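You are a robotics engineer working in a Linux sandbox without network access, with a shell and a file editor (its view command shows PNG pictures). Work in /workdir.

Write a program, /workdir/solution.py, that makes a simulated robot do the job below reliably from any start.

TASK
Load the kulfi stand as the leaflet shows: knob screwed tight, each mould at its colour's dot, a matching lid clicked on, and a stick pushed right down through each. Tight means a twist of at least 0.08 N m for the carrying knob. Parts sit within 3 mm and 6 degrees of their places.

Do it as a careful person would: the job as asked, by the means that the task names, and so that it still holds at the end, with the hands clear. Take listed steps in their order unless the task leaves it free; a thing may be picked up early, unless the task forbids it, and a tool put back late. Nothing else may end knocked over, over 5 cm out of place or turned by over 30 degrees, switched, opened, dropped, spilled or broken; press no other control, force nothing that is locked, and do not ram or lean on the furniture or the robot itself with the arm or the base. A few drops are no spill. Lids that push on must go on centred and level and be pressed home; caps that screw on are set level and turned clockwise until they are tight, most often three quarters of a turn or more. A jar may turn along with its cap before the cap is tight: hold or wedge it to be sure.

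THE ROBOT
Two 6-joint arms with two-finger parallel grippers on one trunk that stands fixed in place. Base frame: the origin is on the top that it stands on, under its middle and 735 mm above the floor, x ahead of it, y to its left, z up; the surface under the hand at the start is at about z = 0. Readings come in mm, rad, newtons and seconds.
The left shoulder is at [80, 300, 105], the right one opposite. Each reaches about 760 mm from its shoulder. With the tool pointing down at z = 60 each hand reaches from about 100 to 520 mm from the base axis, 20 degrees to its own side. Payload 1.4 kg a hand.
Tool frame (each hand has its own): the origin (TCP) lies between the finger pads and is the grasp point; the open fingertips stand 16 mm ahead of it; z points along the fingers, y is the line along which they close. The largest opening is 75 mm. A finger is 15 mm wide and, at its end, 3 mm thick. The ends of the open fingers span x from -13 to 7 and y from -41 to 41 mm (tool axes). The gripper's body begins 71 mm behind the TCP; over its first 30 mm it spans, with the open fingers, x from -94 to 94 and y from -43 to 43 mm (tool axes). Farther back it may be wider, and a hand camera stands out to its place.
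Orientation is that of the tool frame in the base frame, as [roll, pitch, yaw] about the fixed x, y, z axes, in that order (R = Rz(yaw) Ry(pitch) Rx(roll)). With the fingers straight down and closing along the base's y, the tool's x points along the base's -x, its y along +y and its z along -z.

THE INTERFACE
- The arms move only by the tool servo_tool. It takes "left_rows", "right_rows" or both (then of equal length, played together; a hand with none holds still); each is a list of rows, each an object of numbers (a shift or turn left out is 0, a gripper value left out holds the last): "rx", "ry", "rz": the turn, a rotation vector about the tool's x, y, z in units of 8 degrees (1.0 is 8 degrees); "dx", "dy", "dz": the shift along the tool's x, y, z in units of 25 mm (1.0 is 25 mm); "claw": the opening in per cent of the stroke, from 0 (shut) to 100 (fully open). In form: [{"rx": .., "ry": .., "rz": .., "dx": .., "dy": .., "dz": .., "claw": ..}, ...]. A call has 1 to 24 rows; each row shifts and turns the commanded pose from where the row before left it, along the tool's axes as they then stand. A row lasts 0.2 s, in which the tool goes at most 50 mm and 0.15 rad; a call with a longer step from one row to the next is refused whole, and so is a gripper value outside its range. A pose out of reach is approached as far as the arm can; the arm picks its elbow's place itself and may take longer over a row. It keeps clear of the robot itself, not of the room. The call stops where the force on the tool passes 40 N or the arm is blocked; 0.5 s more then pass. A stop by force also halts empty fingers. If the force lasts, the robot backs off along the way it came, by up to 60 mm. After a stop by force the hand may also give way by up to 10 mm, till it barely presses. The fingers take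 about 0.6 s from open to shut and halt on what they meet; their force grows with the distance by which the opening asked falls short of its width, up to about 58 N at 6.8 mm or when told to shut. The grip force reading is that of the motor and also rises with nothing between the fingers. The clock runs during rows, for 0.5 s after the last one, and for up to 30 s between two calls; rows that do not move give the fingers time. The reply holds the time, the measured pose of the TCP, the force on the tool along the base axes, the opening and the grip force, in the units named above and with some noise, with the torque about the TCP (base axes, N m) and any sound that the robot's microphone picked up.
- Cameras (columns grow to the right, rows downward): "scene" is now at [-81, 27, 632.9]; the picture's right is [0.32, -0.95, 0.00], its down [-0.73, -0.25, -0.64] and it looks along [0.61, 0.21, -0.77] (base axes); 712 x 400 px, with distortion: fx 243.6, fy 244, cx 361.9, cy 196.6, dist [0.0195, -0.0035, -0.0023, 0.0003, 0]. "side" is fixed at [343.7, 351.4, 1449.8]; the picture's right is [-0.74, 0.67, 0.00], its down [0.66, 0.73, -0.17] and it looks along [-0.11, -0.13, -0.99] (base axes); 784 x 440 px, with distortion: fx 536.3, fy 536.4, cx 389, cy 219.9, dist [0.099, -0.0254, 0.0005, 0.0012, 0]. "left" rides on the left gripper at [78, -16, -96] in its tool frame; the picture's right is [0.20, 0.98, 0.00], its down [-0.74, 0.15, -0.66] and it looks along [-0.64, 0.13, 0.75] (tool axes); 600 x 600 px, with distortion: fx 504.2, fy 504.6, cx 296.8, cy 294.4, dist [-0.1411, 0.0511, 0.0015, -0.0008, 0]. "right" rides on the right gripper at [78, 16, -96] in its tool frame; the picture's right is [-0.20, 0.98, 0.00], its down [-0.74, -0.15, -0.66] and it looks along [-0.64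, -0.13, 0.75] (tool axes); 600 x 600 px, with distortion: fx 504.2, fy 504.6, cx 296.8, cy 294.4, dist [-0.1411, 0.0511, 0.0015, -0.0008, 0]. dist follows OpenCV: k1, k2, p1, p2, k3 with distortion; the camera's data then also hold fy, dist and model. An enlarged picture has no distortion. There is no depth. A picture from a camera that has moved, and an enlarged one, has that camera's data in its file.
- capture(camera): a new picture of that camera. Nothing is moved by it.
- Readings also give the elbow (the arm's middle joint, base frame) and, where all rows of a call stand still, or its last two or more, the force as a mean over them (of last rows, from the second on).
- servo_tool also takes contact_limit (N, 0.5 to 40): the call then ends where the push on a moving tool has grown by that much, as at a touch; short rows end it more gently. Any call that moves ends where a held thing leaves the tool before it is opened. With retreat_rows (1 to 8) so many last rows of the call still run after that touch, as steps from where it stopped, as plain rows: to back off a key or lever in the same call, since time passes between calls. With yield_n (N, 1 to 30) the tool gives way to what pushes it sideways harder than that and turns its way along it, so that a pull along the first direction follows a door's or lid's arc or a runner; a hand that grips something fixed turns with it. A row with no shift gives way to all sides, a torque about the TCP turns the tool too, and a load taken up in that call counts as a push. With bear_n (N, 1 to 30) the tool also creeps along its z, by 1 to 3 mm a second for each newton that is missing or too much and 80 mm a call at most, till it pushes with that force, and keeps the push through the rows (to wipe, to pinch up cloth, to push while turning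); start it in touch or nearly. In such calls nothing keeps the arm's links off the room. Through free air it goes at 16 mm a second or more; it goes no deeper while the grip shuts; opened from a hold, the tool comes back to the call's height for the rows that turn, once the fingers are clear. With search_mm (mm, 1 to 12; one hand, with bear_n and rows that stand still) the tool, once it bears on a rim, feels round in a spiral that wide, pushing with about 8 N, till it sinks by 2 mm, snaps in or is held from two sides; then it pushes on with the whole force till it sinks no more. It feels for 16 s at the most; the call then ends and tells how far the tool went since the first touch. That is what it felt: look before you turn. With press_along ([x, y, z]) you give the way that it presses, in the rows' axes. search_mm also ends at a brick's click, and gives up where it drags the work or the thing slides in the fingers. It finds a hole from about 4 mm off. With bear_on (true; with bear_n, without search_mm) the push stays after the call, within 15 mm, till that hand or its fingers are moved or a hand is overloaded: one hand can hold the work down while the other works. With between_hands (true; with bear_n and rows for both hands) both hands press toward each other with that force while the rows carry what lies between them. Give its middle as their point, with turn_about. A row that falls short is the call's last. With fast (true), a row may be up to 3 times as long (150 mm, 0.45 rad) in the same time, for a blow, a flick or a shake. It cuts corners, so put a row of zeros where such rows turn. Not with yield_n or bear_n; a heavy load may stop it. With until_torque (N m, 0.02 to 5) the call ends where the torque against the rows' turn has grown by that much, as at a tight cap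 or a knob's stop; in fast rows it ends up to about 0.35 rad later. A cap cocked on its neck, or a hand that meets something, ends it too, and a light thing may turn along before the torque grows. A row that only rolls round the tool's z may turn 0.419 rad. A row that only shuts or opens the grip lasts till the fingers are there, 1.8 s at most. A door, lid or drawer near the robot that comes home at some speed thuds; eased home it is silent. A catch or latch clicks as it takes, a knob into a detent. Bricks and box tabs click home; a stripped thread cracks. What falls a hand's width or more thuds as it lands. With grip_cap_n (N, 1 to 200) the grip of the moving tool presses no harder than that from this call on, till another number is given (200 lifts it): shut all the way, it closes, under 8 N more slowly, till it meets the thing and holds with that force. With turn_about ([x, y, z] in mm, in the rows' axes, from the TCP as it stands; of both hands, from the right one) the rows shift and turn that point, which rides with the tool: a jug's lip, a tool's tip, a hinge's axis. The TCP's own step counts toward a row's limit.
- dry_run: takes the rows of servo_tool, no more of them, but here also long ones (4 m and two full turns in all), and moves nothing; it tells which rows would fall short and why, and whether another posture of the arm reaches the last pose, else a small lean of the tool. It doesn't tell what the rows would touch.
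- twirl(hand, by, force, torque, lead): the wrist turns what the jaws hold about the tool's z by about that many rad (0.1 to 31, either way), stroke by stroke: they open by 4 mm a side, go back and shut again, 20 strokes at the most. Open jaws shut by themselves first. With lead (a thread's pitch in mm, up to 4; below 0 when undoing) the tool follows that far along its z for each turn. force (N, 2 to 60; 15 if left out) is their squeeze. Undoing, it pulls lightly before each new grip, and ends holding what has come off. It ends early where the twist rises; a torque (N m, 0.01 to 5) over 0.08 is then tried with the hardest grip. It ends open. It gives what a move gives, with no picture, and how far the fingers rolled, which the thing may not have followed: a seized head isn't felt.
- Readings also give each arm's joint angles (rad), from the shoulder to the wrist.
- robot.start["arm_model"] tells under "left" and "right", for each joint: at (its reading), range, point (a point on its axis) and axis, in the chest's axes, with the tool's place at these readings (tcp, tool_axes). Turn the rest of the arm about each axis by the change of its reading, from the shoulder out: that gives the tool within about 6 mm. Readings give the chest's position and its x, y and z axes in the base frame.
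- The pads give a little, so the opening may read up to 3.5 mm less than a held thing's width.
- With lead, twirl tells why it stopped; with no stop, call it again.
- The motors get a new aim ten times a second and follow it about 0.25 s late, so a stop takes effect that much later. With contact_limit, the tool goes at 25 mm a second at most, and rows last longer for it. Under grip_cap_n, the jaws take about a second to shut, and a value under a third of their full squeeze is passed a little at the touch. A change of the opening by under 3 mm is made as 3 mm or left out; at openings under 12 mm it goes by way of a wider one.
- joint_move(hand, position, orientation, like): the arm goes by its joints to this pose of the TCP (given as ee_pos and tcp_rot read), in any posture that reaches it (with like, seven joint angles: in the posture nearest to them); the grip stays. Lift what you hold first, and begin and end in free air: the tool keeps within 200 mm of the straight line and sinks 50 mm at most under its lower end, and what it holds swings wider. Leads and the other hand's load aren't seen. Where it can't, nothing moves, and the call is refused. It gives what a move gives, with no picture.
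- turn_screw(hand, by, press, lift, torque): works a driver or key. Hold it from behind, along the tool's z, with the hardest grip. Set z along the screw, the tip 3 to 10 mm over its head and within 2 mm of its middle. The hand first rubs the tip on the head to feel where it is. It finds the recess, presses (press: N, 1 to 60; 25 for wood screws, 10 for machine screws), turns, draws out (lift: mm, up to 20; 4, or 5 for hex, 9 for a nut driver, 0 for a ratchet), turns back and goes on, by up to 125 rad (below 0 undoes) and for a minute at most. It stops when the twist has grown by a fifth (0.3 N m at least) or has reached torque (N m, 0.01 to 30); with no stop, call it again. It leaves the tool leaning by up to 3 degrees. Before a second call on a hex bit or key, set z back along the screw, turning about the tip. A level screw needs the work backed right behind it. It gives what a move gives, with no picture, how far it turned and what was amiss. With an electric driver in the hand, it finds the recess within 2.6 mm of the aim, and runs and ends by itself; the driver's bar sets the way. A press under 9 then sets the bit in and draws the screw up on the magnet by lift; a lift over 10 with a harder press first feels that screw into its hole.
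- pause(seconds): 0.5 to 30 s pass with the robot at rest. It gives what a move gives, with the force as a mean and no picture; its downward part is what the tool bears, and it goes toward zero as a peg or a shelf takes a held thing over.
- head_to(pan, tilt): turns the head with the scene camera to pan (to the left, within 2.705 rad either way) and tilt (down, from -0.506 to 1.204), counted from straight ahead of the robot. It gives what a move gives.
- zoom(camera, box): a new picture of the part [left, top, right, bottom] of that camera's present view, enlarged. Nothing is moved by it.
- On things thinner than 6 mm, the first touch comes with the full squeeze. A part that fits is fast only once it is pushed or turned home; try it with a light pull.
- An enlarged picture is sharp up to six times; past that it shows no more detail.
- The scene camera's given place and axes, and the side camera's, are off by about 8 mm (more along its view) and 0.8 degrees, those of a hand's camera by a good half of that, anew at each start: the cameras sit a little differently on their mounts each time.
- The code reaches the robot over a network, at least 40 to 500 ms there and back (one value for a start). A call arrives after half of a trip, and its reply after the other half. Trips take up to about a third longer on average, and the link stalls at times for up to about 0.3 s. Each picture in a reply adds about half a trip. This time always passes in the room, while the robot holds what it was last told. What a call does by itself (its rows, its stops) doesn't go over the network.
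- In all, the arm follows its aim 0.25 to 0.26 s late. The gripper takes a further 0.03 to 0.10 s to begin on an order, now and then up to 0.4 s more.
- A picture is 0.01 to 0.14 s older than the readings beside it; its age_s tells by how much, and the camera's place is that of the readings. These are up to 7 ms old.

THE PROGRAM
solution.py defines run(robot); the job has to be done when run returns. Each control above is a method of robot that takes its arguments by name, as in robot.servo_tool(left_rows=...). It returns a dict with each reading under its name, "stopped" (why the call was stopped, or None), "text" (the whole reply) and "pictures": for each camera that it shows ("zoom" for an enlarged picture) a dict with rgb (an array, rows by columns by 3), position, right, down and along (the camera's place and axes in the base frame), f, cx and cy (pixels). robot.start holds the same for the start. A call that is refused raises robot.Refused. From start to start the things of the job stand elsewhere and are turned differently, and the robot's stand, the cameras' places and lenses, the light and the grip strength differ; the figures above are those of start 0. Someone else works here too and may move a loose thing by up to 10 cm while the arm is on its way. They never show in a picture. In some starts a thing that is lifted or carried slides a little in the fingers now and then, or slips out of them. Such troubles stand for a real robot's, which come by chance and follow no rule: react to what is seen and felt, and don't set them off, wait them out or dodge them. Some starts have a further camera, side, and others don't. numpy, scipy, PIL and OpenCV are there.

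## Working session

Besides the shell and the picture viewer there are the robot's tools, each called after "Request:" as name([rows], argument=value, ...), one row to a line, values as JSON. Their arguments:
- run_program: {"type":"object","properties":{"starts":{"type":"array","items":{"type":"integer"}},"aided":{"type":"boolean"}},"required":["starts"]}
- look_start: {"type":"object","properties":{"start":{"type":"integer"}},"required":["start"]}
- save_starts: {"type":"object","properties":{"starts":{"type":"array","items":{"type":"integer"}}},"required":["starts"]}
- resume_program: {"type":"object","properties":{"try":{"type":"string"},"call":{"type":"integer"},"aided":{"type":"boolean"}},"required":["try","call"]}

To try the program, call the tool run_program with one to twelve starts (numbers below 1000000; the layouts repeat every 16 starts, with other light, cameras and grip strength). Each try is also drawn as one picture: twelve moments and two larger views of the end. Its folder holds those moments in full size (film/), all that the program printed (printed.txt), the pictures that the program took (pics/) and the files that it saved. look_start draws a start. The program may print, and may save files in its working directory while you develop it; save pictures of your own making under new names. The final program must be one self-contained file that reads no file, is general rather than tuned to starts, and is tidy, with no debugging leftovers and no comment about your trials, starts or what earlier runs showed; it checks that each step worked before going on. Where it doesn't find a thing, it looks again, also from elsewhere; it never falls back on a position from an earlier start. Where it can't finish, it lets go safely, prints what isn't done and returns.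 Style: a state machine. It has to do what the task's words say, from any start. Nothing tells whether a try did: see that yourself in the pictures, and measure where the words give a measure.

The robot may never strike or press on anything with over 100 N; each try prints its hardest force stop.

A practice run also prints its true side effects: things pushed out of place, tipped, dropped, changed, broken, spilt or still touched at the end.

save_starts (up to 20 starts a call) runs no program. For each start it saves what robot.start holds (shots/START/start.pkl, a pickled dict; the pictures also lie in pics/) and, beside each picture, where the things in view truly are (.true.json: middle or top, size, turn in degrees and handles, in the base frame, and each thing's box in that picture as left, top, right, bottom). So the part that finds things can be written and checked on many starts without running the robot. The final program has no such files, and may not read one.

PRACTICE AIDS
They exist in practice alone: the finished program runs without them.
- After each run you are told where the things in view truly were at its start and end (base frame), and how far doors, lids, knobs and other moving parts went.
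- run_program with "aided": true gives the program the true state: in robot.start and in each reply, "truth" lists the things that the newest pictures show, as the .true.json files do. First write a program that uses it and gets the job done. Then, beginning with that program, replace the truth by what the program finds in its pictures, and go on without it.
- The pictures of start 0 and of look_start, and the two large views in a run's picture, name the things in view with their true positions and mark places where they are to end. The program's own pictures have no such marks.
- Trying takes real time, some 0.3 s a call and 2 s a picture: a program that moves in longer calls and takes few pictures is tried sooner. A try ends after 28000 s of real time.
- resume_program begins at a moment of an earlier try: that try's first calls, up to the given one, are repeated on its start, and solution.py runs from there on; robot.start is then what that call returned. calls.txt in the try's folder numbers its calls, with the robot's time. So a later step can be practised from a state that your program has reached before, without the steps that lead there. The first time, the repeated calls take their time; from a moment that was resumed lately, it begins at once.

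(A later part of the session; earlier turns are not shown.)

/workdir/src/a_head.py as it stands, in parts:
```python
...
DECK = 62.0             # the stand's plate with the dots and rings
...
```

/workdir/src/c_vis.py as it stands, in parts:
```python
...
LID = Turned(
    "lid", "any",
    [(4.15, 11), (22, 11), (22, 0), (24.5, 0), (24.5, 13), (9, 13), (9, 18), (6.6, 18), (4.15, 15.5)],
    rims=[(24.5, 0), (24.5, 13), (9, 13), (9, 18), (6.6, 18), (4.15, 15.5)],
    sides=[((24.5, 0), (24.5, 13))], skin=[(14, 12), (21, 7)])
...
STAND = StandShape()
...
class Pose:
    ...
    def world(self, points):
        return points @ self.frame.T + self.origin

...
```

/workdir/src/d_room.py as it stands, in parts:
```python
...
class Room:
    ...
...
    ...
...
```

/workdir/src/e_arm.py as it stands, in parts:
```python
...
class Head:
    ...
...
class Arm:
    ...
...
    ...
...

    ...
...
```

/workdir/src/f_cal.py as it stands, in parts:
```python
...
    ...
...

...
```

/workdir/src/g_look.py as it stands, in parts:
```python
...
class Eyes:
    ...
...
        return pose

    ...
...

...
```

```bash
            found += [(foot, 93.0, DECK - 1.5), (foot, 5.0, POST_TOP)]
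        return found

    def distance(self, points, ignore=(), beyond=40.0):
        """How far the points are from the nearest thing on the table; at most beyond."""
        flat = points.reshape(-1, 3)
        nearest = np.full(len(flat), beyond)
        low = np.flatnonzero(flat[:, 2] < KNOB_SEAT + 45 + beyond)
        x, y, z = flat[low].T
        for pose, radius, height in self.cylinders(ignore):
            ends = np.array([pose.origin, pose.at(height)])
            (x0, y0, _), (x1, y1, z1) = ends.min(0) - radius - beyond, ends.max(0) + radius + beyond
            near = low[(x > x0) & (x < x1) & (y > y0) & (y < y1) & (z < z1)]
            local = pose.local(flat[near])
            outside = np.maximum(np.hypot(local[:, 0], local[:, 1]) - radius,
                                 np.abs(local[:, 2] - height / 2) - height / 2)
            nearest[near] = np.minimum(nearest[near], outside)
        for corner, far in self.holders:
            nearest[low] = np.minimum(nearest[low], np.maximum(corner - flat[low], flat[low] - far).max(1))
        return nearest.reshape(points.shape[:-1])

    def fence(self, points):
        """How far the points are from the leaflet, the basket, the trunk and the table's far side."""
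        x, y, z = np.moveaxis(points, -1, 0)
        foot, end = self.leaflet
        leaflet = np.maximum(np.maximum((foot + 0.27 * z - x) * 0.96, end - y), z - 300)
        return np.min([leaflet, np.maximum(self.basket - y, z - 100), np.hypot(x, y) - 55, foot + 170 - x], 0)

    def cover(self, *ignore):
        """A test for points that things other than the ignored ones hide from a camera."""
        def hidden(points, eye):
            rays = points[:, None] + unit(eye - points)[:, None] * np.arange(1.0, 170, 4.5)[:, None]
            return (self.distance(rays, ignore, 0.0) < -0.7).any(1)
        return hidden


E
cat > src/e_arm.py <<'E'
# ---------------------------------------------------------------- cameras and arms

def enlarge(robot, camera, start, direction, half_angle):
    """An enlarged picture about a direction that is given in the camera's axes."""
    picture = start["pictures"][camera]
    size = np.array(picture["rgb"].shape[1::-1], float)
    half = np.clip(half_angle * picture["f"] / size[1], 1 / 12, 0.5) * size
    middle = direction[:2] / max(direction[2], 1e-3) * picture["f"] + [picture["cx"], picture["cy"]]
    middle = np.clip(middle, half, size - half)
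    box = [float(value) for value in (*(middle - half), *(middle + half))]
    return robot.zoom(camera=camera, box=box)["pictures"]["zoom"]


class Head:
    """The scene camera. errors holds the turn and the shift by which it is off its stated pose."""

    SPREAD = np.r_[np.full(3, 0.8 * DEG), np.full(3, 8.0)]

    def __init__(self, robot):
        self.robot, self.errors = robot, np.zeros(6)
        self.stated = camera_pose(robot.start["pictures"]["scene"])

    @staticmethod
    def camera(stated, errors):
        return stated[0] + errors[3:], stated[1] @ turn(errors[:3])

    def look(self, point, size):
        eye, frame = self.camera(self.stated, self.errors)
        direction = (point - eye) @ frame
        picture = enlarge(self.robot, "scene", self.robot.start, direction, size / 2 / direction[2])
        self.stated = camera_pose(picture)
        view = View(picture, *self.camera(self.stated, self.errors))
        view.source = self, self.stated
        return view


def hand_spheres(opening):
    """Centres and radii of spheres that cover the gripper and its camera, in the tool frame."""
    spheres = []
    for z in (15.5, 10, 4, -3, -11, -20, -29, -39, -50, -62):
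        back, front, thick = (np.interp(z, FINGER_Z, edge) for edge in (FINGER_BACK, FINGER_FRONT, FINGER_THICK))
        r = min(thick / 2, 9)
        for x in np.linspace(back + r, front - r, 2 + int((front - back) / (6 + 2 * r))):
            for y in {r, thick - r}:
                spheres += [(x, side * (opening / 2 + y), z, r) for side in (-1, 1)]
    spheres += [(x, y, -82, 13) for x in np.linspace(-84, 0, 6) for y in np.linspace(-35, 35, 5)]
    spheres += [(-46, 0, z, 34) for z in (-115, -140)] + [(-82, 0, -103, 16)]
    spheres += [(x, 0, -123 + 0.16 * x, 14) for x in (0, 20, 40, 60)]
    spheres = np.array(spheres)
    return spheres[:, :3], spheres[:, 3]


class Arm:
    """An arm with its hand camera.

    errors holds the six joints' offsets from their readings, then the turn and the shift of
    the camera on its mount. Postures and poses here are the true ones, with these applied.
    """

    SPREAD = np.r_[np.full(6, 2.0 * DEG), np.full(3, 0.4 * DEG), np.full(3, 4.0)]
    STROKE = 75.0

    def __init__(self, robot, hand, room):
        self.robot, self.hand, self.room = robot, hand, room
        model, chest = robot.start["arm_model"][hand], np.array(robot.start["chest position"])
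        self.chain = Chain(model, chest)
        eye, frame = camera_pose(robot.start["pictures"][hand])
        tool = Pose(model["tcp"] + chest, Rotation.from_matrix(np.array(model["tool_axes"]).T).as_matrix())
        self.mount = Pose(tool.local(eye), tool.frame.T @ frame)
        self.errors = np.zeros(12)
        self.other = self.load = self.hold = None
        self.random = np.random.default_rng(0)
        self.read(robot.start)

    # What it is and sees

    def read(self, reply):
        self.reply, self.opening = reply, reply[f"{self.hand}_opening"]
        self.reading = self.chain.angles(reply[f"{self.hand}_joint angles"])
        frame = Rotation.from_euler("xyz", reply[f"{self.hand}_tcp_rot"]).as_matrix()
        finer = self.chain.inverse(np.array(reply[f"{self.hand}_ee_pos"]), frame)
        if np.abs(finer - self.reading).max() < 0.02:
            self.reading = finer
        if self.load:
            self.load.pose = carried(self.hold, *self.pose)

    @property
    def posture(self):
        return self.reading + self.errors[:6]

    @property
    def pose(self):
        return self.chain.forward(self.posture)

    def lens(self, errors):
        return Pose(self.mount.origin + errors[9:], self.mount.frame @ turn(errors[6:9]))

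    def camera(self, reading, errors):
        pose = carried(self.lens(errors), *self.chain.forward(reading + errors[:6]))
        return pose.origin, pose.frame

    def look(self, point, size):
        """A picture from the hand that spans size mm about the point."""
        eye, frame = self.camera(self.reading, self.errors)
        direction = (point - eye) @ frame
        picture = enlarge(self.robot, self.hand, self.robot.start, direction, size / 2 / max(direction[2], 1))
        eye, frame = camera_pose(picture)
        axes = frame @ self.mount.frame.T
        self.reading = self.chain.inverse(eye - axes @ self.mount.origin, axes)
        self.chain_check = None  #dev
        tool, lens, opening = Pose(*self.pose), self.lens(self.errors).origin, self.opening
        view = View(picture, *self.camera(self.reading, self.errors),
                    hides=lambda points: behind_fingers(tool.local(points), lens, opening))
        view.source = self, self.reading
        return view

    # Where it can go

    def postures(self, tcp, frame):
        """The postures for these poses, and how far each is from a joint's limit."""
        q = self.chain.inverse(tcp, frame)
        return np.nan_to_num(q), self.chain.slack(q - self.errors[:6])

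    def bones(self, q):
        """Centres of spheres of 42 mm that cover the wrist and the forearm."""
        joints = self.chain.joints(q)
        forearm = [joints[..., 1:2, :] * share + joints[..., 2:3, :] * (1 - share) for share in (0.25, 0.5)]
        return np.concatenate([joints[..., 2:, :]] + forearm, -2)

    def clearance(self, q, opening, ignore=(), with_load=True, floor=None):
        """The least gap between this arm with its load and anything else, for each posture."""
        centres, radii = hand_spheres(opening)
        centres, radii = np.vstack([centres, self.mount.origin + [7, 0, -9]]), np.r_[radii, 22]
        if self.load:
            ignore = (*ignore, self.load)
            if with_load:
                hull = self.hold.world(self.load.shape.hull)
                centres, radii = np.vstack([centres, hull]), np.r_[radii, np.ones(len(hull))]
        tcp, frame = self.chain.forward(q)
        hand = tcp[:, None] + centres @ frame.transpose(0, 2, 1)
        bones = self.bones(q)
        points, sizes = np.concatenate([hand, bones], 1), np.r_[radii, np.full(bones.shape[1], 42)]
        ground = self.room.floor(points) if floor is None else floor
        free = np.minimum(self.room.distance(points, ignore, 60.0), self.room.fence(points))
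        free = np.minimum(free, points[..., 2] - ground + 3)
        for centre in (*self.other.bones(self.other.posture), self.other.pose[0] + 50 * UP):
            free = np.minimum(free, np.linalg.norm(points - centre, axis=-1) - 110)
        shoulder, elbow = self.chain.joints(q)[:, :2].transpose(1, 0, 2)
        for centre in (self.chain.base + 40 * UP, shoulder, (2 * shoulder + elbow) / 3, (shoulder + 2 * elbow) / 3):
            own = np.linalg.norm(hand - centre[..., None, :], axis=-1) - 48
            free[:, :len(radii)] = np.minimum(free[:, :len(radii)], own)
        return (free - sizes).min(1)

    def sight(self, tcp, frame, point, ignore=()):
        """How freely the camera sees the point from each pose, in mm."""
        eyes = tcp + frame @ self.mount.origin
        rays = point + (eyes - point)[:, None] * np.linspace(0.15, 1, 24)[:, None]
        return np.minimum(self.room.distance(rays, (*ignore, self.load)), self.room.fence(rays)).min(1)

    @staticmethod
    def effort(a, b):
        """Roughly how far the hand moves between two postures, in mm."""
        return np.linalg.norm((a - b) * [330, 330, 330, 200, 200, 110], axis=-1)

    def route(self, goal, opening, margin=10.0):
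        """Postures that lead to the goal on straight lines in joint space, clear of everything."""
        start = self.posture
        ends = np.array([start, goal])
        room_at_ends = self.clearance(ends, opening)

        def passable(a, b):
            line = np.linspace(a, b, 3 + int(self.effort(a, b) / 9))
            needed = np.minimum(room_at_ends - 0.7 + self.effort(line[:, None], ends) / 15, margin).min(1)
            return all((self.clearance(line[part], opening) > needed[part]).all()
                       for part in (slice(1, None, 4), slice(None)))

        if passable(start, goal):
            return [goal]
        tcp, frame = self.chain.forward(ends)
        share = self.random.choice([0, 0, 0.25, 0.5, 0.75, 1, 1], (500, 1))
        between, axes = self.chain.forward(start + share * (goal - start))
        scale = self.random.uniform(0, 1, (500, 1))
        places = between + self.random.normal(0, 70, (500, 3)) * scale ** 2 * [1, 1, 0]
        places[:, 2] += self.random.uniform(10, 150, 500)
        outward = np.cross(unit((places - self.chain.base) * [1, 1, 0]), UP)
        vias, slack = self.postures(places, turn(outward * scale * 25 * DEG) @ axes)
        vias = vias[slack > 0.03]
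        vias = vias[self.clearance(vias, opening) > margin]
        vias = vias[np.argsort(self.effort(start, vias) + self.effort(vias, goal))][:140]
        near_start, near_goal = [], []
        for via in vias:
            leaves, arrives = passable(start, via), passable(via, goal)
            if leaves and arrives:
                return [via, goal]
            pairs = [(via, b) for b in near_goal] * leaves + [(a, via) for a in near_start] * arrives
            for a, b in sorted(pairs, key=lambda pair: -min(self.chain.forward(np.array(pair))[0][:, 2]))[:3]:
                if passable(a, b):
                    return [a, b, goal]
            near_start += [via] * leaves
            near_goal += [via] * arrives
        if margin > 5:
            return self.route(goal, opening, 4.0)
        raise Trouble(f"the {self.hand} arm finds no free way")

    # How it moves

    def rows(self, postures, step):
        """Rows for the servo that lead through the postures, gently at both ends."""
        corners = np.vstack([self.posture, postures]) - self.errors[:6]
        line = np.vstack([np.linspace(a, b, 30) for a, b in zip(corners, corners[1:])])
        tcp, frame = self.chain.forward(line)
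        lengths = np.maximum(np.linalg.norm(np.diff(tcp, axis=0), axis=1) / step,
                             angle_between(frame[1:], frame[:-1]) / 0.12)
        along = np.r_[0, np.cumsum(lengths + 1e-9)]
        count = int(np.ceil(along[-1]))
        marks = np.r_[0, np.arange(count) + 0.5, count] if count > 1 else np.array([0, 1])
        line = np.column_stack([np.interp(marks * along[-1] / count, along, joint) for joint in line.T])
        tcp, frame = self.chain.forward(line)
        shifts = np.einsum("ni,nij->nj", np.diff(tcp, axis=0), frame[:-1]) / 25
        turns = Rotation.from_matrix(frame[:-1].transpose(0, 2, 1) @ frame[1:]).as_rotvec() / (8 * DEG)
        return [dict(zip(("dx", "dy", "dz", "rx", "ry", "rz"), map(float, row)))
                for row in np.hstack([shifts, turns])]

    def servo(self, rows, **options):
        """Play the rows; returns why they were stopped, or None."""
        for first in range(0, len(rows), 24):
            self.read(self.robot.servo_tool(**{f"{self.hand}_rows": rows[first:first + 24]}, **options))
            if self.reply["stopped"]:
                return self.reply["stopped"]
        return None

    def travel(self, goal, opening=None):
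        """Go to a posture round all obstacles; an empty hand takes the opening on its way."""
        for via in self.route(goal, max(self.opening, opening or 0)):
            rows = self.rows([via], 22 if self.load else 32)
            if opening:
                rows[0]["claw"] = 100 * opening / self.STROKE
            if self.servo(rows):
                raise Trouble(f"the {self.hand} arm was stopped on its way")

    def slide(self, tcp, frame, step=15.0, **options):
        """Go straight to a pose; returns why the move was stopped, or None."""
        here, axes = self.pose
        shares = np.linspace(0, 1, 7)[1:, None]
        rotation = Rotation.from_matrix(frame @ axes.T).as_rotvec()
        line, slack = self.postures(here + shares * (tcp - here), turn(shares * rotation) @ axes)
        if slack.min() < -0.02:
            raise Trouble(f"the {self.hand} arm cannot reach")
        return self.servo(self.rows(line, step), **options)

    def settle(self, tcp, frame, within=0.5):
        """Correct what the soft joints left of the way to a pose."""
        for _ in range(4):
            here, axes = self.pose
            if np.linalg.norm(tcp - here) < within and angle_between(frame, axes) < within * DEG:
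                return
            if self.slide(tcp, frame):
                raise Trouble(f"the {self.hand} arm was stopped")

    def jaws(self, opening, **options):
        self.servo([{"claw": 100 * min(opening / self.STROKE, 1)}], **options)


E
cat > src/f_cal.py <<'E'
# ---------------------------------------------------------------- calibration

class Calibration:
    """Finds the errors of both arms and of the head from sightings of things that stood still."""

    def __init__(self, room, cameras):
        self.room, self.cameras, self.sightings = room, cameras, []

    def add(self, view, landmark, pose):
        """Note a free fit of the stand or of an upright part."""
        point = pose.origin if landmark is STAND else pose.at(landmark.shape.height * 0.9)
        self.sightings.append((*view.source, landmark, (point - view.eye) @ view.frame, view.frame.T @ pose.frame))

    def solve(self):
        parts = list(dict.fromkeys(s[2] for s in self.sightings if s[2] is not STAND))
        spread = np.concatenate([camera.SPREAD for camera in self.cameras])
        bounds = np.cumsum([len(camera.SPREAD) for camera in self.cameras])
        stand = self.room.stand
        first = np.r_[np.concatenate([camera.errors for camera in self.cameras]) / spread,
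                      stand.origin[:2], np.arctan2(stand.frame[1, 0], stand.frame[0, 0]) / DEG,
                      np.ravel([part.pose.origin for part in parts])]
        groups = []
        for camera in self.cameras:
            own = [s for s in self.sightings if s[0] is camera]
            if own:
                states = [s[1] for s in own]
                state = np.array(states) if isinstance(camera, Arm) else tuple(map(np.array, zip(*states)))
                index = np.array([len(parts) if s[2] is STAND else parts.index(s[2]) for s in own])
                groups.append((camera, state, index, np.array([s[3] for s in own]), np.array([s[4] for s in own])))
        heights = np.array([part.shape.height * 0.9 for part in parts] + [0.0])

        def unpack(x):
            errors = dict(zip(self.cameras, np.split(x[:bounds[-1]] * spread, bounds[:-1])))
            x0, y0, yaw = x[bounds[-1]:bounds[-1] + 3]
            feet = np.vstack([x[bounds[-1] + 3:].reshape(-1, 3), [x0, y0, DECK]])
            return errors, feet, turn(UP * yaw * DEG)

        def misses(x):
            errors, feet, axes = unpack(x)
            levels = feet[:-1, 2]
            terms = [x[:bounds[-1]], (levels - np.where(levels > BOARD / 2, BOARD, 0)) / 0.5]
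            for camera, state, index, seen, seen_axes in groups:
                eyes, frames = camera.camera(state, errors[camera])
                off = np.einsum("ni,nij->nj", (feet + heights[:, None] * UP)[index] - eyes, frames) - seen
                reach = np.linalg.norm(seen, axis=1, keepdims=True)
                deep = (off * seen / reach).sum(1, keepdims=True)
                terms += [(off - deep * seen / reach) / (0.2 + 0.001 * reach), deep / (0.2 + 0.005 * reach)]
                whole = index == len(parts)
                if whole.any():
                    twist = Rotation.from_matrix(frames[whole] @ seen_axes[whole] @ axes.T).as_rotvec()
                    terms.append(twist / (0.0008 * DEG * reach[whole]))
            return np.concatenate([term.ravel() for term in terms])

        def robust(x):
            terms = misses(x)
            data = terms[bounds[-1]:]
            return np.r_[terms[:bounds[-1]], data / (1 + (data / 2) ** 2) ** 0.25]

        solution = least_squares(robust, first, method="lm", max_nfev=40 * len(first))
        errors, feet, axes = unpack(solution.x)
        for camera in self.cameras:
            camera.errors = errors[camera]
        for part, foot in zip(parts, feet):
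            part.pose = upright(foot)
        self.room.stand = Pose(feet[-1], axes)
        LOG('calib n', len(self.sightings), 'rms', np.sqrt(np.mean(misses(solution.x)[bounds[-1]:] ** 2)), 'stand', feet[-1], *[np.r_[e[:-3] / DEG, e[-3:]] for e in errors.values()])  #dev


E
cat > src/g_look.py <<'E'
# ---------------------------------------------------------------- finding things

COUNTS = {KNOB: 1, MOULD: 6, LID: 6, STICK: 6}


def resting_ways(shape, usual):
    """(axes, height of the middle) for the ways in which a part stands, or else may lie."""
    if usual:
        levels = (0, BOARD) if shape is LID else (BOARD,) if shape is STICK else (BOARD, 0)
        return [(np.eye(3), level + shape.height / 2) for level in levels]
    tilt, height, count = {LID: (25, 19, 8), MOULD: (83.5, 22, 24), KNOB: (72, 17, 16), STICK: (90, 10, 48)}[shape]
    return [(turn(heading(angle) * tilt * DEG), height) for angle in np.arange(count) * 2 * np.pi / count]


class Eyes:
    """Finds, measures and keeps track of the stand and the parts."""

    def __init__(self, robot, room, arms):
        self.robot, self.room, self.arms = robot, room, arms
        self.head = Head(robot)
        self.calibration = Calibration(room, [*arms, self.head])

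    def stand_in(self, view, centre, radius):
        """The stand as the view shows it, turned to match what is known of it."""
        pose = find_stand(view, centre, radius)
        if pose and self.room.stand and pose.frame[:, 0] @ self.room.stand.frame[:, 0] < 0:
            pose.frame = pose.frame @ turn(UP * np.pi)
        SHOW(view, [(STAND, pose)], 'stand')  #dev
        return pose

    def measure(self, view, part, guess, radius, spread):
        """The part's pose if the view shows it within radius of the guess, else None."""
        hidden = self.room.cover(part)
        places = grid_around(guess.origin, radius, 2.0)
        scores = scan(view, part.shape, guess.frame, places, hidden)
        starts = [guess] + [Pose(places[scores.argmax()], guess.frame)] * bool(scores.max() > 0.1)
        pose = None
        for start in starts:
            if pose is None or (pose.support < 0.85 and gap(start.origin, pose.origin) > 1.5):
                found = best_fit(view, part.shape, start, spread, hidden)
                pose = max(pose or found, found, key=lambda p: p.support)
        good = pose.support > 0.5 and self.colour(view, part.shape, pose) == part.colour
        SHOW(view, [(part.shape, pose)], f'{part} {good}', hidden, guess)  #dev
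        return pose if good else None

    @staticmethod
    def colour(view, shape, pose):
        skin = pose.world(shape.skin)
        skin = skin[view.shows(skin)]
        names = HUES if shape.colour == "any" else [shape.colour]
        shares = {name: view.paint(name, skin).sum() / max(len(skin), 1) for name in names}
        best = max(shares, key=shares.get)
        return best if shares[best] > 0.3 else None

    def missing(self, shape):
        return COUNTS[shape] - sum(not part.lost for part in self.room.all(shape))

    def discover(self, view, shape, usual=True):
        """Add the parts of this shape that the view shows and that are not known yet."""
        cells = np.stack(np.meshgrid(np.arange(50, 500, 2.5), np.arange(-520, 620, 2.5), [0.0]), -1).reshape(-1, 3)
        hidden, leads = self.room.cover(), []
        for frame, height in resting_ways(shape, usual) if self.missing(shape) > 0 else ():
            middles = cells + UP * height
            places = middles[view.covers(middles + frame @ shape.middle * 0.8, 8)] - frame @ shape.middle
            scores = scan(view, shape, frame, places, hidden) if len(places) else np.zeros(1)
            for _ in range(8):
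                best = scores.argmax()
                if scores[best] > 0.22:
                    leads.append((scores[best], Pose(places[best], frame)))
                    scores[np.linalg.norm(places - places[best], axis=1) < 22] = 0
        for score, guess in sorted(leads, key=lambda lead: -lead[0])[:24]:
            if self.missing(shape) <= 0 or self.room.distance(guess.world(shape.middle), [STAND]) < 2:
                continue
            pose = best_fit(view, shape, guess, (8, 2 if shape is STICK else 6, (2 if usual else 12) * DEG), hidden)
            colour = self.colour(view, shape, pose)
            good = pose.support > 0.62 and colour
            SHOW(view, [(shape, pose)], f'discover {shape.name} {colour} {score:.2f} {bool(good)}', hidden, guess)  #dev
            if good:
                self.admit(shape, colour, pose)

    def admit(self, shape, colour, pose):
        """Take a newly found part for a lost one of its kind, or add it."""
        alike = [part for part in self.room.all(shape) if part.colour == colour]
        lost = [part for part in alike if part.lost]
        if lost:
            part = min(lost, key=lambda part: gap(part.pose.origin, pose.origin))
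            part.pose, part.lost, part.ring, part.done = pose, False, None, False
        elif len(alike) < (2 if colour in HUES else COUNTS[shape]):
            self.room.parts.append(Part(shape, colour, pose))

    def vantage(self, arm, point, azimuth=None, tilt=15 * DEG, lowest=175.0):
        """Bring the hand camera to where it sees the point well, from about this direction."""
        if azimuth is None:
            azimuth = np.arctan2(*(point - arm.chain.base)[1::-1])
        turns, tilts, rays, heights = (a.ravel() for a in np.meshgrid(
            np.arange(-120, 121, 15) * DEG, np.arange(0, 46, 5) * DEG, np.array([22, 30, 38]) * DEG,
            lowest + np.array([0, 20, 45])))
        frames = tool_frame(azimuth + turns, tilts)
        lens = frames @ arm.mount.origin
        sights = np.einsum("nij,nj->ni", frames, np.column_stack([-np.sin(rays), 0 * rays, np.cos(rays)]))
        tcp = point - lens + sights * ((heights + lens[:, 2] - point[2]) / sights[:, 2])[:, None]
        q, slack = arm.postures(tcp, frames)
        cost = (np.abs(turns) + 2 * np.abs(tilts - tilt) + 2 * np.abs(rays - 26 * DEG)) / DEG + (heights - lowest) / 2
        able = np.flatnonzero(slack > 0.06)
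        able = able[np.argsort(cost[able])][:250]
        able = able[arm.clearance(q[able], arm.STROKE) > 18] if len(able) else able
        if not len(able):
            return False
        blind = arm.sight(tcp[able], frames[able], point + 25 * UP, [STAND]) < 3
        arm.travel(q[able[np.argmin(cost[able] + 60 * blind)]], None if arm.load else arm.STROKE)
        return True


E
cat > src/z_job.py <<'E'
# ---------------------------------------------------------------- the job

class Job:
    """The state machine. Each state is a method that returns the next state, or None at the end."""

    def __init__(self, robot):
        self.robot, self.room = robot, Room()
        self.left, self.right = self.arms = [Arm(robot, hand, self.room) for hand in ("left", "right")]
        self.left.other, self.right.other = self.right, self.left
        self.eyes = Eyes(robot, self.room, self.arms)

    def run(self):
        state = self.survey
        while state:
            LOG('STATE', state.__name__)  #dev
            state = state()

    def park(self, arm):
        """Hold the hand high over its own side, out of the other arm's way."""
        side = np.sign(arm.chain.base[1])
        place = arm.chain.base + heading(side * 35 * DEG) * 210 + UP * 205
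        arm.travel(arm.postures(place, tool_frame(side * 35 * DEG, 20 * DEG))[0])

    def survey(self):
        """Find the stand and most parts with the scene camera."""
        head, room = self.eyes.head, self.room
        for arm in self.arms:
            tcp, frame = arm.pose
            outward = unit((tcp - arm.chain.base) * [1, 1, 0])
            arm.slide(tcp + UP * 25, frame)
            arm.slide(tcp * [1, 1, 0] + UP * 185, turn(np.cross(outward, UP) * 14 * DEG) @ frame)
        self.robot.head_to(pan=0.0, tilt=1.0)
        head.look(np.array([280.0, 0, 0]), 900)
        views = [head.look(np.array([280.0, y, 40]), 380) for y in (-250, 0, 280)]
        for view in views:
            room.stand = room.stand or self.eyes.stand_in(view, (280, -150), 220)
        view = head.look(room.stand.origin, 220)
        self.eyes.calibration.add(view, STAND, self.eyes.stand_in(view, room.stand.origin, 30))
        for view in views:
            for shape in (LID, MOULD, KNOB):
                self.eyes.discover(view, shape)
        room.note_fixtures()
        return self.calibrate

    def calibrate(self):
        """Look at the stand from several sides with each hand, and work out the arms' errors."""
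        room, eyes = self.room, self.eyes
        for arm, sides in ((self.right, ((0, 15), (-55, 10), (-30, 30), (30, 32), (65, 12), (20, 5))),
                           (self.left, ((0, 12), (-30, 25), (30, 15)))):
            self.park(arm.other)
            ahead = np.arctan2(*(room.stand.origin - arm.chain.base)[1::-1])
            for side, tilt in sides:
                if eyes.vantage(arm, room.stand.origin, ahead + side * DEG, tilt * DEG):
                    view = arm.look(room.stand.origin + 10 * UP, 200)
                    pose = eyes.stand_in(view, room.stand.origin, 70)
                    if pose:
                        eyes.calibration.add(view, STAND, pose)
        eyes.calibration.solve()
        return self.inventory

    def inventory(self):
        """Find all parts from near by, and refine the calibration with them."""
        room, eyes = self.room, self.eyes
        room.parts = []
        for arm, shapes, places in (
                (self.left, (LID, MOULD), ((-45, 250, 0), (-15, 250, 25), (-20, 160, -50), (15, 260, -25),
                                           (35, 270, 20), (55, 190, 45))),
                (self.right, (KNOB, STICK), ((38, 370, 0), (0, 230, -40), (-10, 250, 10)))):
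            self.park(arm.other)
            for bearing, reach, side in places:
                point = arm.chain.base + heading(bearing * DEG) * reach + UP * 50
                if not eyes.vantage(arm, point, (bearing + side) * DEG):
                    continue
                view = arm.look(point, 250)
                for shape in shapes:
                    eyes.discover(view, shape)
                for part in room.parts:
                    if part.shape is not STICK and view.shows(part.pose.world(part.shape.points)).mean() > 0.8:
                        pose = eyes.measure(view, part, part.pose, 8, (10, 10, 3 * DEG))
                        if pose and pose.support > 0.7 and lean(pose.axis) < 6 * DEG:
                            eyes.calibration.add(view, part, pose)
                eyes.calibration.solve()
        room.note_fixtures()
        TRUTH(self)  #dev
        return None


def run(robot):
    Job(robot).run()
E
cat > dev/devpart.py <<'E'


# ================================================================ dev only
import os, pickle, time, traceback, glob
np.set_printoptions(precision=2, suppress=True, linewidth=200, legacy='1.25')
DEV = dict(n=0, log=None, shots=0, t0=time.time(), truth=None, time=0)
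def LOG(*a):
    if DEV['log'] is None: DEV['log'] = open('log.txt', 'w')
    print('%d|%.0f' % (DEV['n'], DEV['time']), *[round(float(x), 2) if isinstance(x, (float, np.floating)) else x for x in a], file=DEV['log'], flush=True)
def SHOW(view, items, text, hidden=None, guess=None):
    sh, po = items[0]
    if po is None: LOG('see', text, None); return
    LOG('see', text, 'sup', po.support, po.origin, 'lean', lean(po.axis) / DEG, *(('d', po.world(sh.middle) - guess.world(sh.middle)) if guess else ()))
    if not DEV.get('draw'): return
    im = view.rgb[..., ::-1].copy()
    P, T = visible_outline(view, sh, po, hidden)
    for u in view.project(P): cv2.circle(im, (int(u[0] * 16), int(u[1] * 16)), 16, (255, 0, 0) if sh.name in ('mould', 'lid') else (0, 0, 255), -1, cv2.LINE_AA, 4)
    cv2.putText(im, '%d %s %.2f' % (DEV['n'], text, po.support), (4, 20), 0, 0.7, (0, 255, 255), 2)
    DEV['shots'] += 1; os.makedirs('fits', exist_ok=True); cv2.imwrite('fits/%04d_%03d.jpg' % (DEV['n'], DEV['shots'] % 1000), im)
def TRUTH(job):
    T = DEV['truth'] or []
    for p in job.room.parts:
        c = p.pose.world(p.shape.middle); t = min(T, key=lambda t: np.linalg.norm(c - t['centre']), default=None)
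        LOG('part', str(p), c, 'lean', lean(p.pose.axis) / DEG, 'err', c - t['centre'] if t and np.linalg.norm(c - t['centre']) < 30 else None)
class Recorder:
    """Logs calls; replays the first `upto` calls of an earlier try from its record."""
    def __init__(self, robot, source=None, upto=0):
        self.robot, self.source, self.upto, self.old = robot, source, upto, []
        if source:
            f = open(source + '/rec.pkl', 'rb')
            while True:
                try: self.old.append(pickle.load(f))
                except Exception: break
        self.out = open('rec.pkl', 'wb'); self.Refused = getattr(robot, 'Refused', RuntimeError)
        self.start = self.keep('start', {}, self.recall(0) if source else robot.start)
        DEV['truth'] = self.start.get('truth')
    def recall(self, n):
        name, kw, r = self.old[n]; r = dict(r)
        r['pictures'] = {k: dict(p, rgb=cv2.imread(p['file'] if os.path.isabs(p['file']) else self.source + '/' + p['file'])[..., ::-1].copy(), file=os.path.join(self.source, p['file'])) for k, p in r.get('pictures', {}).items()}
        return r
    def keep(self, name, kw, r):
        lean_r = dict(r, pictures={k: dict({a: b for a, b in p.items() if a != 'rgb'}, file=p.get('file') or 'pics/%03d_%s.png' % (DEV['n'], k)) for k, p in (r.get('pictures') or {}).items()})
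        pickle.dump((name, kw, lean_r), self.out); self.out.flush(); return r
    def __getattr__(self, name):
        def call(**kw):
            DEV['n'] += 1
            if DEV['n'] <= self.upto:
                if DEV['n'] >= len(self.old) or self.old[DEV['n']][0] != name: raise SystemExit('replay ends at %d (%s)' % (DEV['n'], name))
                r = self.recall(DEV['n'])
            else: r = getattr(self.robot, name)(**kw)
            DEV['time'] = r.get('time', DEV['time'])
            if name != 'zoom':
                h = 'left' if 'left_rows' in kw or kw.get('hand') == 'left' else 'right'
                extra = [l for l in r['text'].split('\n') if l and not l.startswith(('left_', 'right_', 'time:', 'chest', 'head pan', 'truth'))]
                LOG('  ', name[:5], h[0], len(kw.get(h + '_rows', ())), {k: v for k, v in kw.items() if 'rows' not in k} or '', r.get(h + '_ee_pos'), 'F', r.get(h + '_ft_force'), 'T', r.get(h + '_wrist_torque'), 'o', r.get(h + '_opening'), r.get(h + '_grasp_force'), r.get('stopped') or '', ' '.join(extra)[:300])
            return self.keep(name, kw, r)
        return call
_run = run
def run(robot):
    try: _run(Recorder(robot, *RESUME))
    except Exception: LOG(traceback.format_exc()); print(traceback.format_exc()[-500:])
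    LOG('END real', time.time() - DEV['t0'], 'cpu', time.process_time())
E
cat > build.py <<'E'
import glob,sys,re
def text(final=False,resume=()):
    s=''.join(open(f).read() for f in sorted(glob.glob('/workdir/src/*.py')))
    if final: return ''.join(l for l in s.splitlines(True) if not l.rstrip().endswith('#dev'))
    return s+open('/workdir/dev/devpart.py').read()+f'RESUME = {resume!r}\n'
if __name__=='__main__':
    a=sys.argv[1:]
    s=text(True) if a==['final'] else text(False,(glob.glob(f'/workdir/runs/{a[0]}*')[0],int(a[1])) if a else ())
    compile(s,'solution.py','exec'); open('/workdir/solution.py','w').write(s); print(len(s.splitlines()),'lines')
E
cat > replay.py <<'E'
import sys,os,glob,shutil,build
src=glob.glob(f'/workdir/runs/{sys.argv[1]}*')[0]; upto=int(sys.argv[2]) if len(sys.argv)>2 else 10**6
shutil.rmtree('/tmp/rp',ignore_errors=True); os.makedirs('/tmp/rp'); os.chdir('/tmp/rp')
s=build.text(False,(src,upto)); open('/tmp/rp/sol.py','w').write(s); G={'__name__':'sol'}
import types; m=types.ModuleType('sol'); sys.modules['sol']=m
exec(compile(s,'/tmp/rp/sol.py','exec'),m.__dict__); m.DEV['draw']=True
class Dead:
    Refused=RuntimeError
    def __getattr__(s,n): raise SystemExit('replay over')
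m.run(Dead())
E
python3 - <<'E'
s=open('/workdir/src/e_arm.py').read().replace("        self.chain_check = None  #dev\n","")
open('/workdir/src/e_arm.py','w').write(s)
E
python3 build.py
```

```text
1222 lines
```

Request:
run_program(starts=[1], aided=true)

```text
start 1: the program ran to its end; ended at 24 s after 14 calls; force stops 0; side effects: none; picture: runs/007_start1/film.png
truly, at the start (base frame, mm): pista kulfi mould middle [288.0, 505.0, 57.0], turned -90.0 degrees; bamboo stick middle [208.0, -285.0, 70.0], turned -90.0 degrees; mango kulfi mould middle [213.0, 425.0, 57.0], turned -90.0 degrees; bamboo stick middle [278.0, -285.0, 70.0], turned -90.0 degrees; rose kulfi mould middle [363.0, 505.0, 57.0], turned -90.0 degrees; bamboo stick middle [348.0, -285.0, 70.0], turned -90.0 degrees; pista kulfi mould middle [363.0, 425.0, 57.0], turned -90.0 degrees; bamboo stick middle [228.0, -335.0, 70.0], turned -90.0 degrees; mango kulfi mould middle [123.0, 486.0, 16.0], turned -80.0 degrees; bamboo stick middle [298.0, -335.0, 70.0], turned -90.0 degrees; rose kulfi mould middle [288.0, 425.0, 57.0], turned -90.0 degrees; bamboo stick middle [368.0, -335.0, 70.0], turned -90.0 degrees; carrying knob middle [373.0, -20.0, 29.0], turned -90.0 degrees; mould lid middle [296.0, 200.0, 20.0], turned 51.0 degrees; mould lid middle [367.0, 335.0, 21.0], turned -90.0 degrees; mould lid middle [194.0, 335.0, 21.0], turned 22.0 degrees
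truly, at the end (base frame, mm): pista kulfi mould middle [288.0, 505.0, 57.0], turned -90.0 degrees; bamboo stick middle [208.0, -285.0, 70.0], turned -90.0 degrees; mango kulfi mould middle [213.0, 425.0, 57.0], turned -90.0 degrees; bamboo stick middle [278.0, -285.0, 70.0], turned -90.0 degrees; rose kulfi mould middle [363.0, 505.0, 57.0], turned -90.0 degrees; bamboo stick middle [348.0, -285.0, 70.0], turned -90.0 degrees; pista kulfi mould middle [363.0, 425.0, 57.0], turned -90.0 degrees; bamboo stick middle [228.0, -335.0, 70.0], turned -90.0 degrees; mango kulfi mould middle [123.0, 486.0, 16.0], turned -80.0 degrees; bamboo stick middle [298.0, -335.0, 70.0], turned -90.0 degrees; rose kulfi mould middle [288.0, 425.0, 57.0], turned -90.0 degrees; bamboo stick middle [368.0, -335.0, 70.0], turned -90.0 degrees; carrying knob middle [373.0, -20.0, 29.0], turned -90.0 degrees; mould lid middle [296.0, 200.0, 20.0], turned 51.0 degrees; mould lid middle [367.0, 335.0, 21.0], turned -90.0 degrees; mould lid middle [194.0, 335.0, 21.0], turned 22.0 degrees
```

```bash
cd /workdir; cat runs/007_start1/log.txt | cut -c1-260; ls runs/007_start1 runs/007_start1/pics | head -40
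```

```text
0|0 STATE survey
1|1    servo l 3  [300.5, 296.5, 169.5] F [-3.3, -0.1, -2.5] T [0.04, -0.07, 0.01] o 75.0 0.0  left joints allow a turn about the tool's z of: [1.745, -1.571]
2|3    servo l 4  [300.3, 296.7, 185.7] F [3.3, 0.1, 1.2] T [0.0, 0.04, -0.05] o 75.0 0.1  left joints allow a turn about the tool's z of: [2.094, -2.094]
3|4    servo r 3  [402.0, -296.2, 145.1] F [-8.1, -0.8, -4.4] T [0.02, -0.2, -0.01] o 75.0 0.0  right joints allow a turn about the tool's z of: [2.094, -2.094]
4|6    servo r 4  [394.2, -296.8, 182.7] F [-5.8, 0.0, -5.6] T [-0.01, -0.05, -0.02] o 75.0 0.0  right joints allow a turn about the tool's z of: [2.094, -2.094]
5|7    head_ r 0 {'pan': 0.0, 'tilt': 1.0} [395.2, -296.7, 183.7] F [2.1, -0.4, 2.3] T [-0.01, 0.01, -0.01] o 75.0 0.1  
9|7 see stand sup 0.79 [ 278.32 -146.38   82.51] lean 0.52
10|7 see stand sup 0.86 [ 278.37 -146.6    82.24] lean 0.6
10|7 see discover knob black 0.34 True sup 0.82 [392.49 -31.79   2.99] lean 0.31 d [-0.01  0.8   2.99]
10|7 see discover lid orange 0.61 True sup 0.88 [383.17 328.29  13.82] lean 0.68 d [-1.92 -1.78  1.82]
10|7 see discover lid orange 0.61 True sup 0.86 [188.76 238.97  15.59] lean 0.57 d [-1.32 -1.08  3.59]
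10|7 see discover lid orange 0.60 True sup 1.0 [194.75 244.7    0.03] lean 0.12 d [-0.27 -0.29  0.03]
10|7 see discover lid orange 0.58 True sup 1.0 [392.89 335.15   0.13] lean 0.09 d [0.4  0.14 0.13]
10|7 see discover lid green 0.58 True sup 0.85 [380.79 242.04  14.92] lean 0.51 d [-1.78 -0.49  2.92]
10|7 see discover lid green 0.57 True sup 1.0 [390.94 247.68  -0.28] lean 0.1 d [-1.55  0.18 -0.28]
10|7 see discover lid pink 0.52 True sup 0.83 [309.07 334.47   4.22] lean 1.14 d [-3.6  -3.09  4.22]
10|7 see discover lid green 0.38 False sup 0.42 [316.42 194.42   0.19] lean 0.09 d [-1.08 -0.6   0.19]
10|7 see discover lid green 0.37 False sup 0.45 [308.3  190.28  12.62] lean 0.03 d [0.8  0.29 0.62]
10|7 see discover lid orange 0.29 False sup 0.34 [460.78 374.68   0.52] lean 0.24 d [0.82 2.18 0.52]
10|7 see discover lid orange 0.23 False sup 0.37 [488.8  259.17   0.83] lean 0.22 d [1.27 1.69 0.83]
10|7 see discover lid orange 0.23 False sup 0.33 [479.2  252.15  12.47] lean 0.44 d [ 1.65 -0.4   0.47]
10|7 see discover lid orange 0.23 False sup 0.36 [451.03 368.26  12.01] lean 0.3 d [1.07 0.73 0.01]
10|7 see discover mould orange 0.35 False sup 0.29 [326.28 288.5   13.26] lean 0.93 d [2.   0.89 1.25]
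10|7 see discover mould orange 0.35 False sup 0.3 [156.63 211.86  12.87] lean 0.35 d [-1.14 -0.62  0.87]
10|7 see discover mould green 0.34 False sup 0.46 [458.41 266.45  -0.73] lean 2.15 d [ 2.02  0.5  -0.76]
10|7 see discover mould orange 0.34 False sup 0.29 [161.53 217.45   1.29] lean 0.36 d [-1.02 -0.33  1.29]
10|7 see discover mould orange 0.33 False sup 0.31 [337.41 296.14   0.09] lean 0.98 d [ 0.62 -1.66  0.08]
10|7 see discover mould pink 0.32 False sup 0.25 [255.89 288.14  13.58] lean 1.8 d [-0.13 -0.34  1.55]
10|7 see discover mould green 0.30 False sup 0.35 [262.33 171.36  11.42] lean 0.93 d [-0.11  0.63 -0.58]
10|7 see discover mould green 0.30 False sup 0.35 [269.87 174.46   0.52] lean 0.71 d [-0.24 -1.08  0.52]
10|7 see discover mould pink 0.27 False sup 0.24 [262.44 295.15   2.31] lean 1.86 d [-0.35  1.22  2.29]
10|7 see discover mould green 0.27 False sup 0.41 [444.18 259.77  11.07] lean 0.87 d [ 1.37  1.66 -0.94]
10|7 see discover mould green 0.27 False sup 0.32 [327.41 213.4   11.28] lean 0.74 d [ 0.49 -1.65 -0.73]
10|7 see discover mould green 0.26 False sup 0.34 [337.56 219.35  -0.47] lean 0.89 d [ 0.39 -1.26 -0.48]
10|7 see discover mould orange 0.24 False sup 0.35 [456.56 226.54   0.21] lean 1.65 d [1.91 0.29 0.2 ]
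10|7 see discover mould None 0.22 False sup 0.39 [484.98 356.11  -0.58] lean 1.05 d [-0.32 -0.62 -0.59]
10|7 see discover lid orange 0.56 True sup 0.95 [393.41 334.97  -0.11] lean 0.11 d [-1.59 -0.01 -0.11]
10|7 see discover lid orange 0.54 True sup 1.0 [197.4  245.34   0.02] lean 0.16 d [-0.09  0.32  0.02]
10|7 see discover lid pink 0.52 True sup 0.84 [206.36 329.91  15.9 ] lean 0.54 d [-1.2  -2.64  3.89]
10|7 see discover mould green 0.53 True sup 0.63 [315.8  514.45   0.88] lean 0.63 d [ 0.37 -0.78  0.87]
10|7 see discover mould orange 0.52 True sup 0.71 [234.97 432.02   2.42] lean 0.37 d [-0.09 -0.77  2.42]
10|7 see discover mould pink 0.48 True sup 0.71 [381.32 499.36  14.07] lean 0.64 d [-1.26 -2.64  2.07]
10|7 see discover mould pink 0.47 True sup 0.63 [305.43 420.64  14.3 ] lean 1.01 d [-0.36 -1.8   2.29]
10|7 see discover mould orange 0.34 False sup 0.31 [156.82 211.97  12.83] lean 0.45 d [-1.04 -0.52  0.82]
10|7 see discover mould pink 0.34 False sup 0.45 [458.26 266.26   0.02] lean 1.97 d [ 1.94  0.46 -0.01]
10|7 see discover mould orange 0.34 False sup 0.27 [326.54 288.47  13.16] lean 0.78 d [2.15 1.   1.16]
10|7 see discover mould pink 0.33 False sup 0.27 [180.39 297.3    0.85] lean 0.52 d [-0.01 -0.13  0.85]
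10|7 see discover mould orange 0.33 False sup 0.28 [162.   217.37   1.25] lean 0.2 d [-0.64 -0.17  1.25]
10|7 see discover mould pink 0.33 False sup 0.27 [265.42 296.71   0.48] lean 0.51 d [ 0.82 -0.85  0.48]
10|7 see discover mould pink 0.33 False sup 0.27 [256.95 290.09  12.83] lean 0.39 d [-0.33 -0.12  0.82]
10|7 see discover mould pink 0.32 False sup 0.28 [172.46 291.33  12.89] lean 0.67 d [ 0.36 -1.51  0.88]
10|7 STATE calibrate
11|20    servo l 7  [231.6, 420.9, 204.3] F [0.4, -2.5, -1.6] T [0.08, -0.02, 0.15] o 75.0 0.1  left joints allow a turn about the tool's z of: [2.269, -2.269]
12|22    servo r 8  [230.9, -421.0, 205.7] F [5.3, -1.4, 6.6] T [0.0, 0.09, -0.04] o 75.0 0.1  right joints allow a turn about the tool's z of: [2.269, -2.269]
12|22 calib n 1 rms 0.28 stand [ 274.15 -143.52   62.  ] [-0.  0.  0.  0.  0. -0. -0.  0.  0.  0.  0.  0.] [0. 0. 0. 0. 0. 0. 0. 0. 0. 0. 0. 0.] [ -0.57  -0.32   0.2    0.     0.   -13.64]
12|22 STATE inventory
13|23    servo r 1  [232.5, -420.4, 205.0] F [-4.8, 0.5, -6.2] T [0.03, -0.09, 0.11] o 75.0 0.2  right joints allow a turn about the tool's z of: [2.269, -2.269]
14|24    servo l 1  [232.1, 420.3, 204.6] F [-0.1, -0.7, -0.9] T [0.04, 0.0, 0.05] o 75.0 0.1  left joints allow a turn about the tool's z of: [2.269, -2.269]
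14|24 END real 23.17 cpu 10.09
runs/007_start1:
calls.txt
film
film.png
log.txt
pics
printed.txt
rec.pkl
solution.py

runs/007_start1/pics:
000_left.json
000_left.png
000_right.json
000_right.png
000_scene.json
000_scene.png
000_side.json
000_side.png
007_zoom.json
007_zoom.png
008_zoom.json
008_zoom.png
009_zoom.json
009_zoom.png
010_zoom.json
010_zoom.png
011_zoom.json
011_zoom.png
```

```bash
cd /workdir; cat > dev/ed.py <<'E'
def ed(f,*pairs):
    p='/workdir/'+f; s=open(p).read()
    for a,b in zip(pairs[::2],pairs[1::2]):
        assert s.count(a)==1,(s.count(a),a)
        s=s.replace(a,b)
    open(p,'w').write(s)
def between(f,a,b,new):
    p='/workdir/'+f; s=open(p).read(); i=s.index(a); j=s.index(b,i) if b else len(s)
    open(p,'w').write(s[:i]+new+s[j:])
E
python3 - <<'E'
import sys; sys.path.insert(0,'/workdir/dev')
from ed import *
ed('src/e_arm.py','ignore, 60.0)','ignore, 66.0)')
ed('dev/devpart.py',"'head pan', 'truth'))]","'head pan', 'truth', 'left joints allow', 'right joints allow'))]")
ed('src/g_look.py','''            if self.missing(shape) <= 0 or self.room.distance(guess.world(shape.middle), [STAND]) < 2:
                continue
''','''            if self.missing(shape) <= 0 or self.taken(view, shape, guess):
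                continue
''','''    def admit(self''','''    def taken(self, view, shape, pose):
        """Whether known parts fill this place, or cover it in the view."""
        middle = pose.world(shape.middle)
        if self.room.distance(middle, [STAND]) < min(shape.radius / 2, 8):
            return True
        return self.room.cover(STAND)(pose.world(shape.skin), view.eye).mean() > 0.5

    def admit(self''','if scores[best] > 0.22:','if scores[best] > 0.28:')
between('src/z_job.py','        head.look(np.array([280.0, 0, 0]), 900)','        for view in views:\n            for shape in (LID','''        head.look(np.array([280.0, 0, 0]), 900)
        room.stand = self.eyes.stand_in(head.look(np.array([280.0, -150, DECK]), 420), (280, -150), 220)
        view = head.look(room.stand.origin, 220)
        self.eyes.calibration.add(view, STAND, self.eyes.stand_in(view, room.stand.origin, 30))
        self.eyes.calibration.solve()
        views = [head.look(np.array([270.0, y, 40]), 360) for y in (100, 340)]
''')
E
python3 build.py
```

```text
1229 lines
```

Request:
run_program(starts=[1], aided=true)

```text
start 1: the program ran to its end; ended at 83 s after 46 calls; force stops 0; side effects: none; picture: runs/008_start1/film.png
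truly, at the start (base frame, mm): pista kulfi mould middle [288.0, 505.0, 57.0], turned -90.0 degrees; bamboo stick middle [208.0, -285.0, 70.0], turned -90.0 degrees; mango kulfi mould middle [213.0, 425.0, 57.0], turned -90.0 degrees; bamboo stick middle [278.0, -285.0, 70.0], turned -90.0 degrees; rose kulfi mould middle [363.0, 505.0, 57.0], turned -90.0 degrees; bamboo stick middle [348.0, -285.0, 70.0], turned -90.0 degrees; pista kulfi mould middle [363.0, 425.0, 57.0], turned -90.0 degrees; bamboo stick middle [228.0, -335.0, 70.0], turned -90.0 degrees; mango kulfi mould middle [123.0, 486.0, 16.0], turned -80.0 degrees; bamboo stick middle [298.0, -335.0, 70.0], turned -90.0 degrees; rose kulfi mould middle [288.0, 425.0, 57.0], turned -90.0 degrees; bamboo stick middle [368.0, -335.0, 70.0], turned -90.0 degrees; carrying knob middle [373.0, -20.0, 29.0], turned -90.0 degrees; mould lid middle [296.0, 200.0, 20.0], turned 51.0 degrees; mould lid middle [367.0, 335.0, 21.0], turned -90.0 degrees; mould lid middle [194.0, 335.0, 21.0], turned 22.0 degrees
truly, at the end (base frame, mm): pista kulfi mould middle [288.0, 505.0, 57.0], turned -90.0 degrees; bamboo stick middle [208.0, -285.0, 70.0], turned -90.0 degrees; mango kulfi mould middle [213.0, 425.0, 57.0], turned -90.0 degrees; bamboo stick middle [278.0, -285.0, 70.0], turned -90.0 degrees; rose kulfi mould middle [363.0, 505.0, 57.0], turned -90.0 degrees; bamboo stick middle [348.0, -285.0, 70.0], turned -90.0 degrees; pista kulfi mould middle [363.0, 425.0, 57.0], turned -90.0 degrees; bamboo stick middle [228.0, -335.0, 70.0], turned -90.0 degrees; mango kulfi mould middle [123.0, 486.0, 16.0], turned -80.0 degrees; bamboo stick middle [298.0, -335.0, 70.0], turned -90.0 degrees; rose kulfi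 mould middle [288.0, 425.0, 57.0], turned -90.0 degrees; bamboo stick middle [368.0, -335.0, 70.0], turned -90.0 degrees; carrying knob middle [373.0, -20.0, 29.0], turned -90.0 degrees; mould lid middle [296.0, 200.0, 20.0], turned 51.0 degrees; mould lid middle [367.0, 335.0, 21.0], turned -90.0 degrees; mould lid middle [194.0, 335.0, 21.0], turned 22.0 degrees
```

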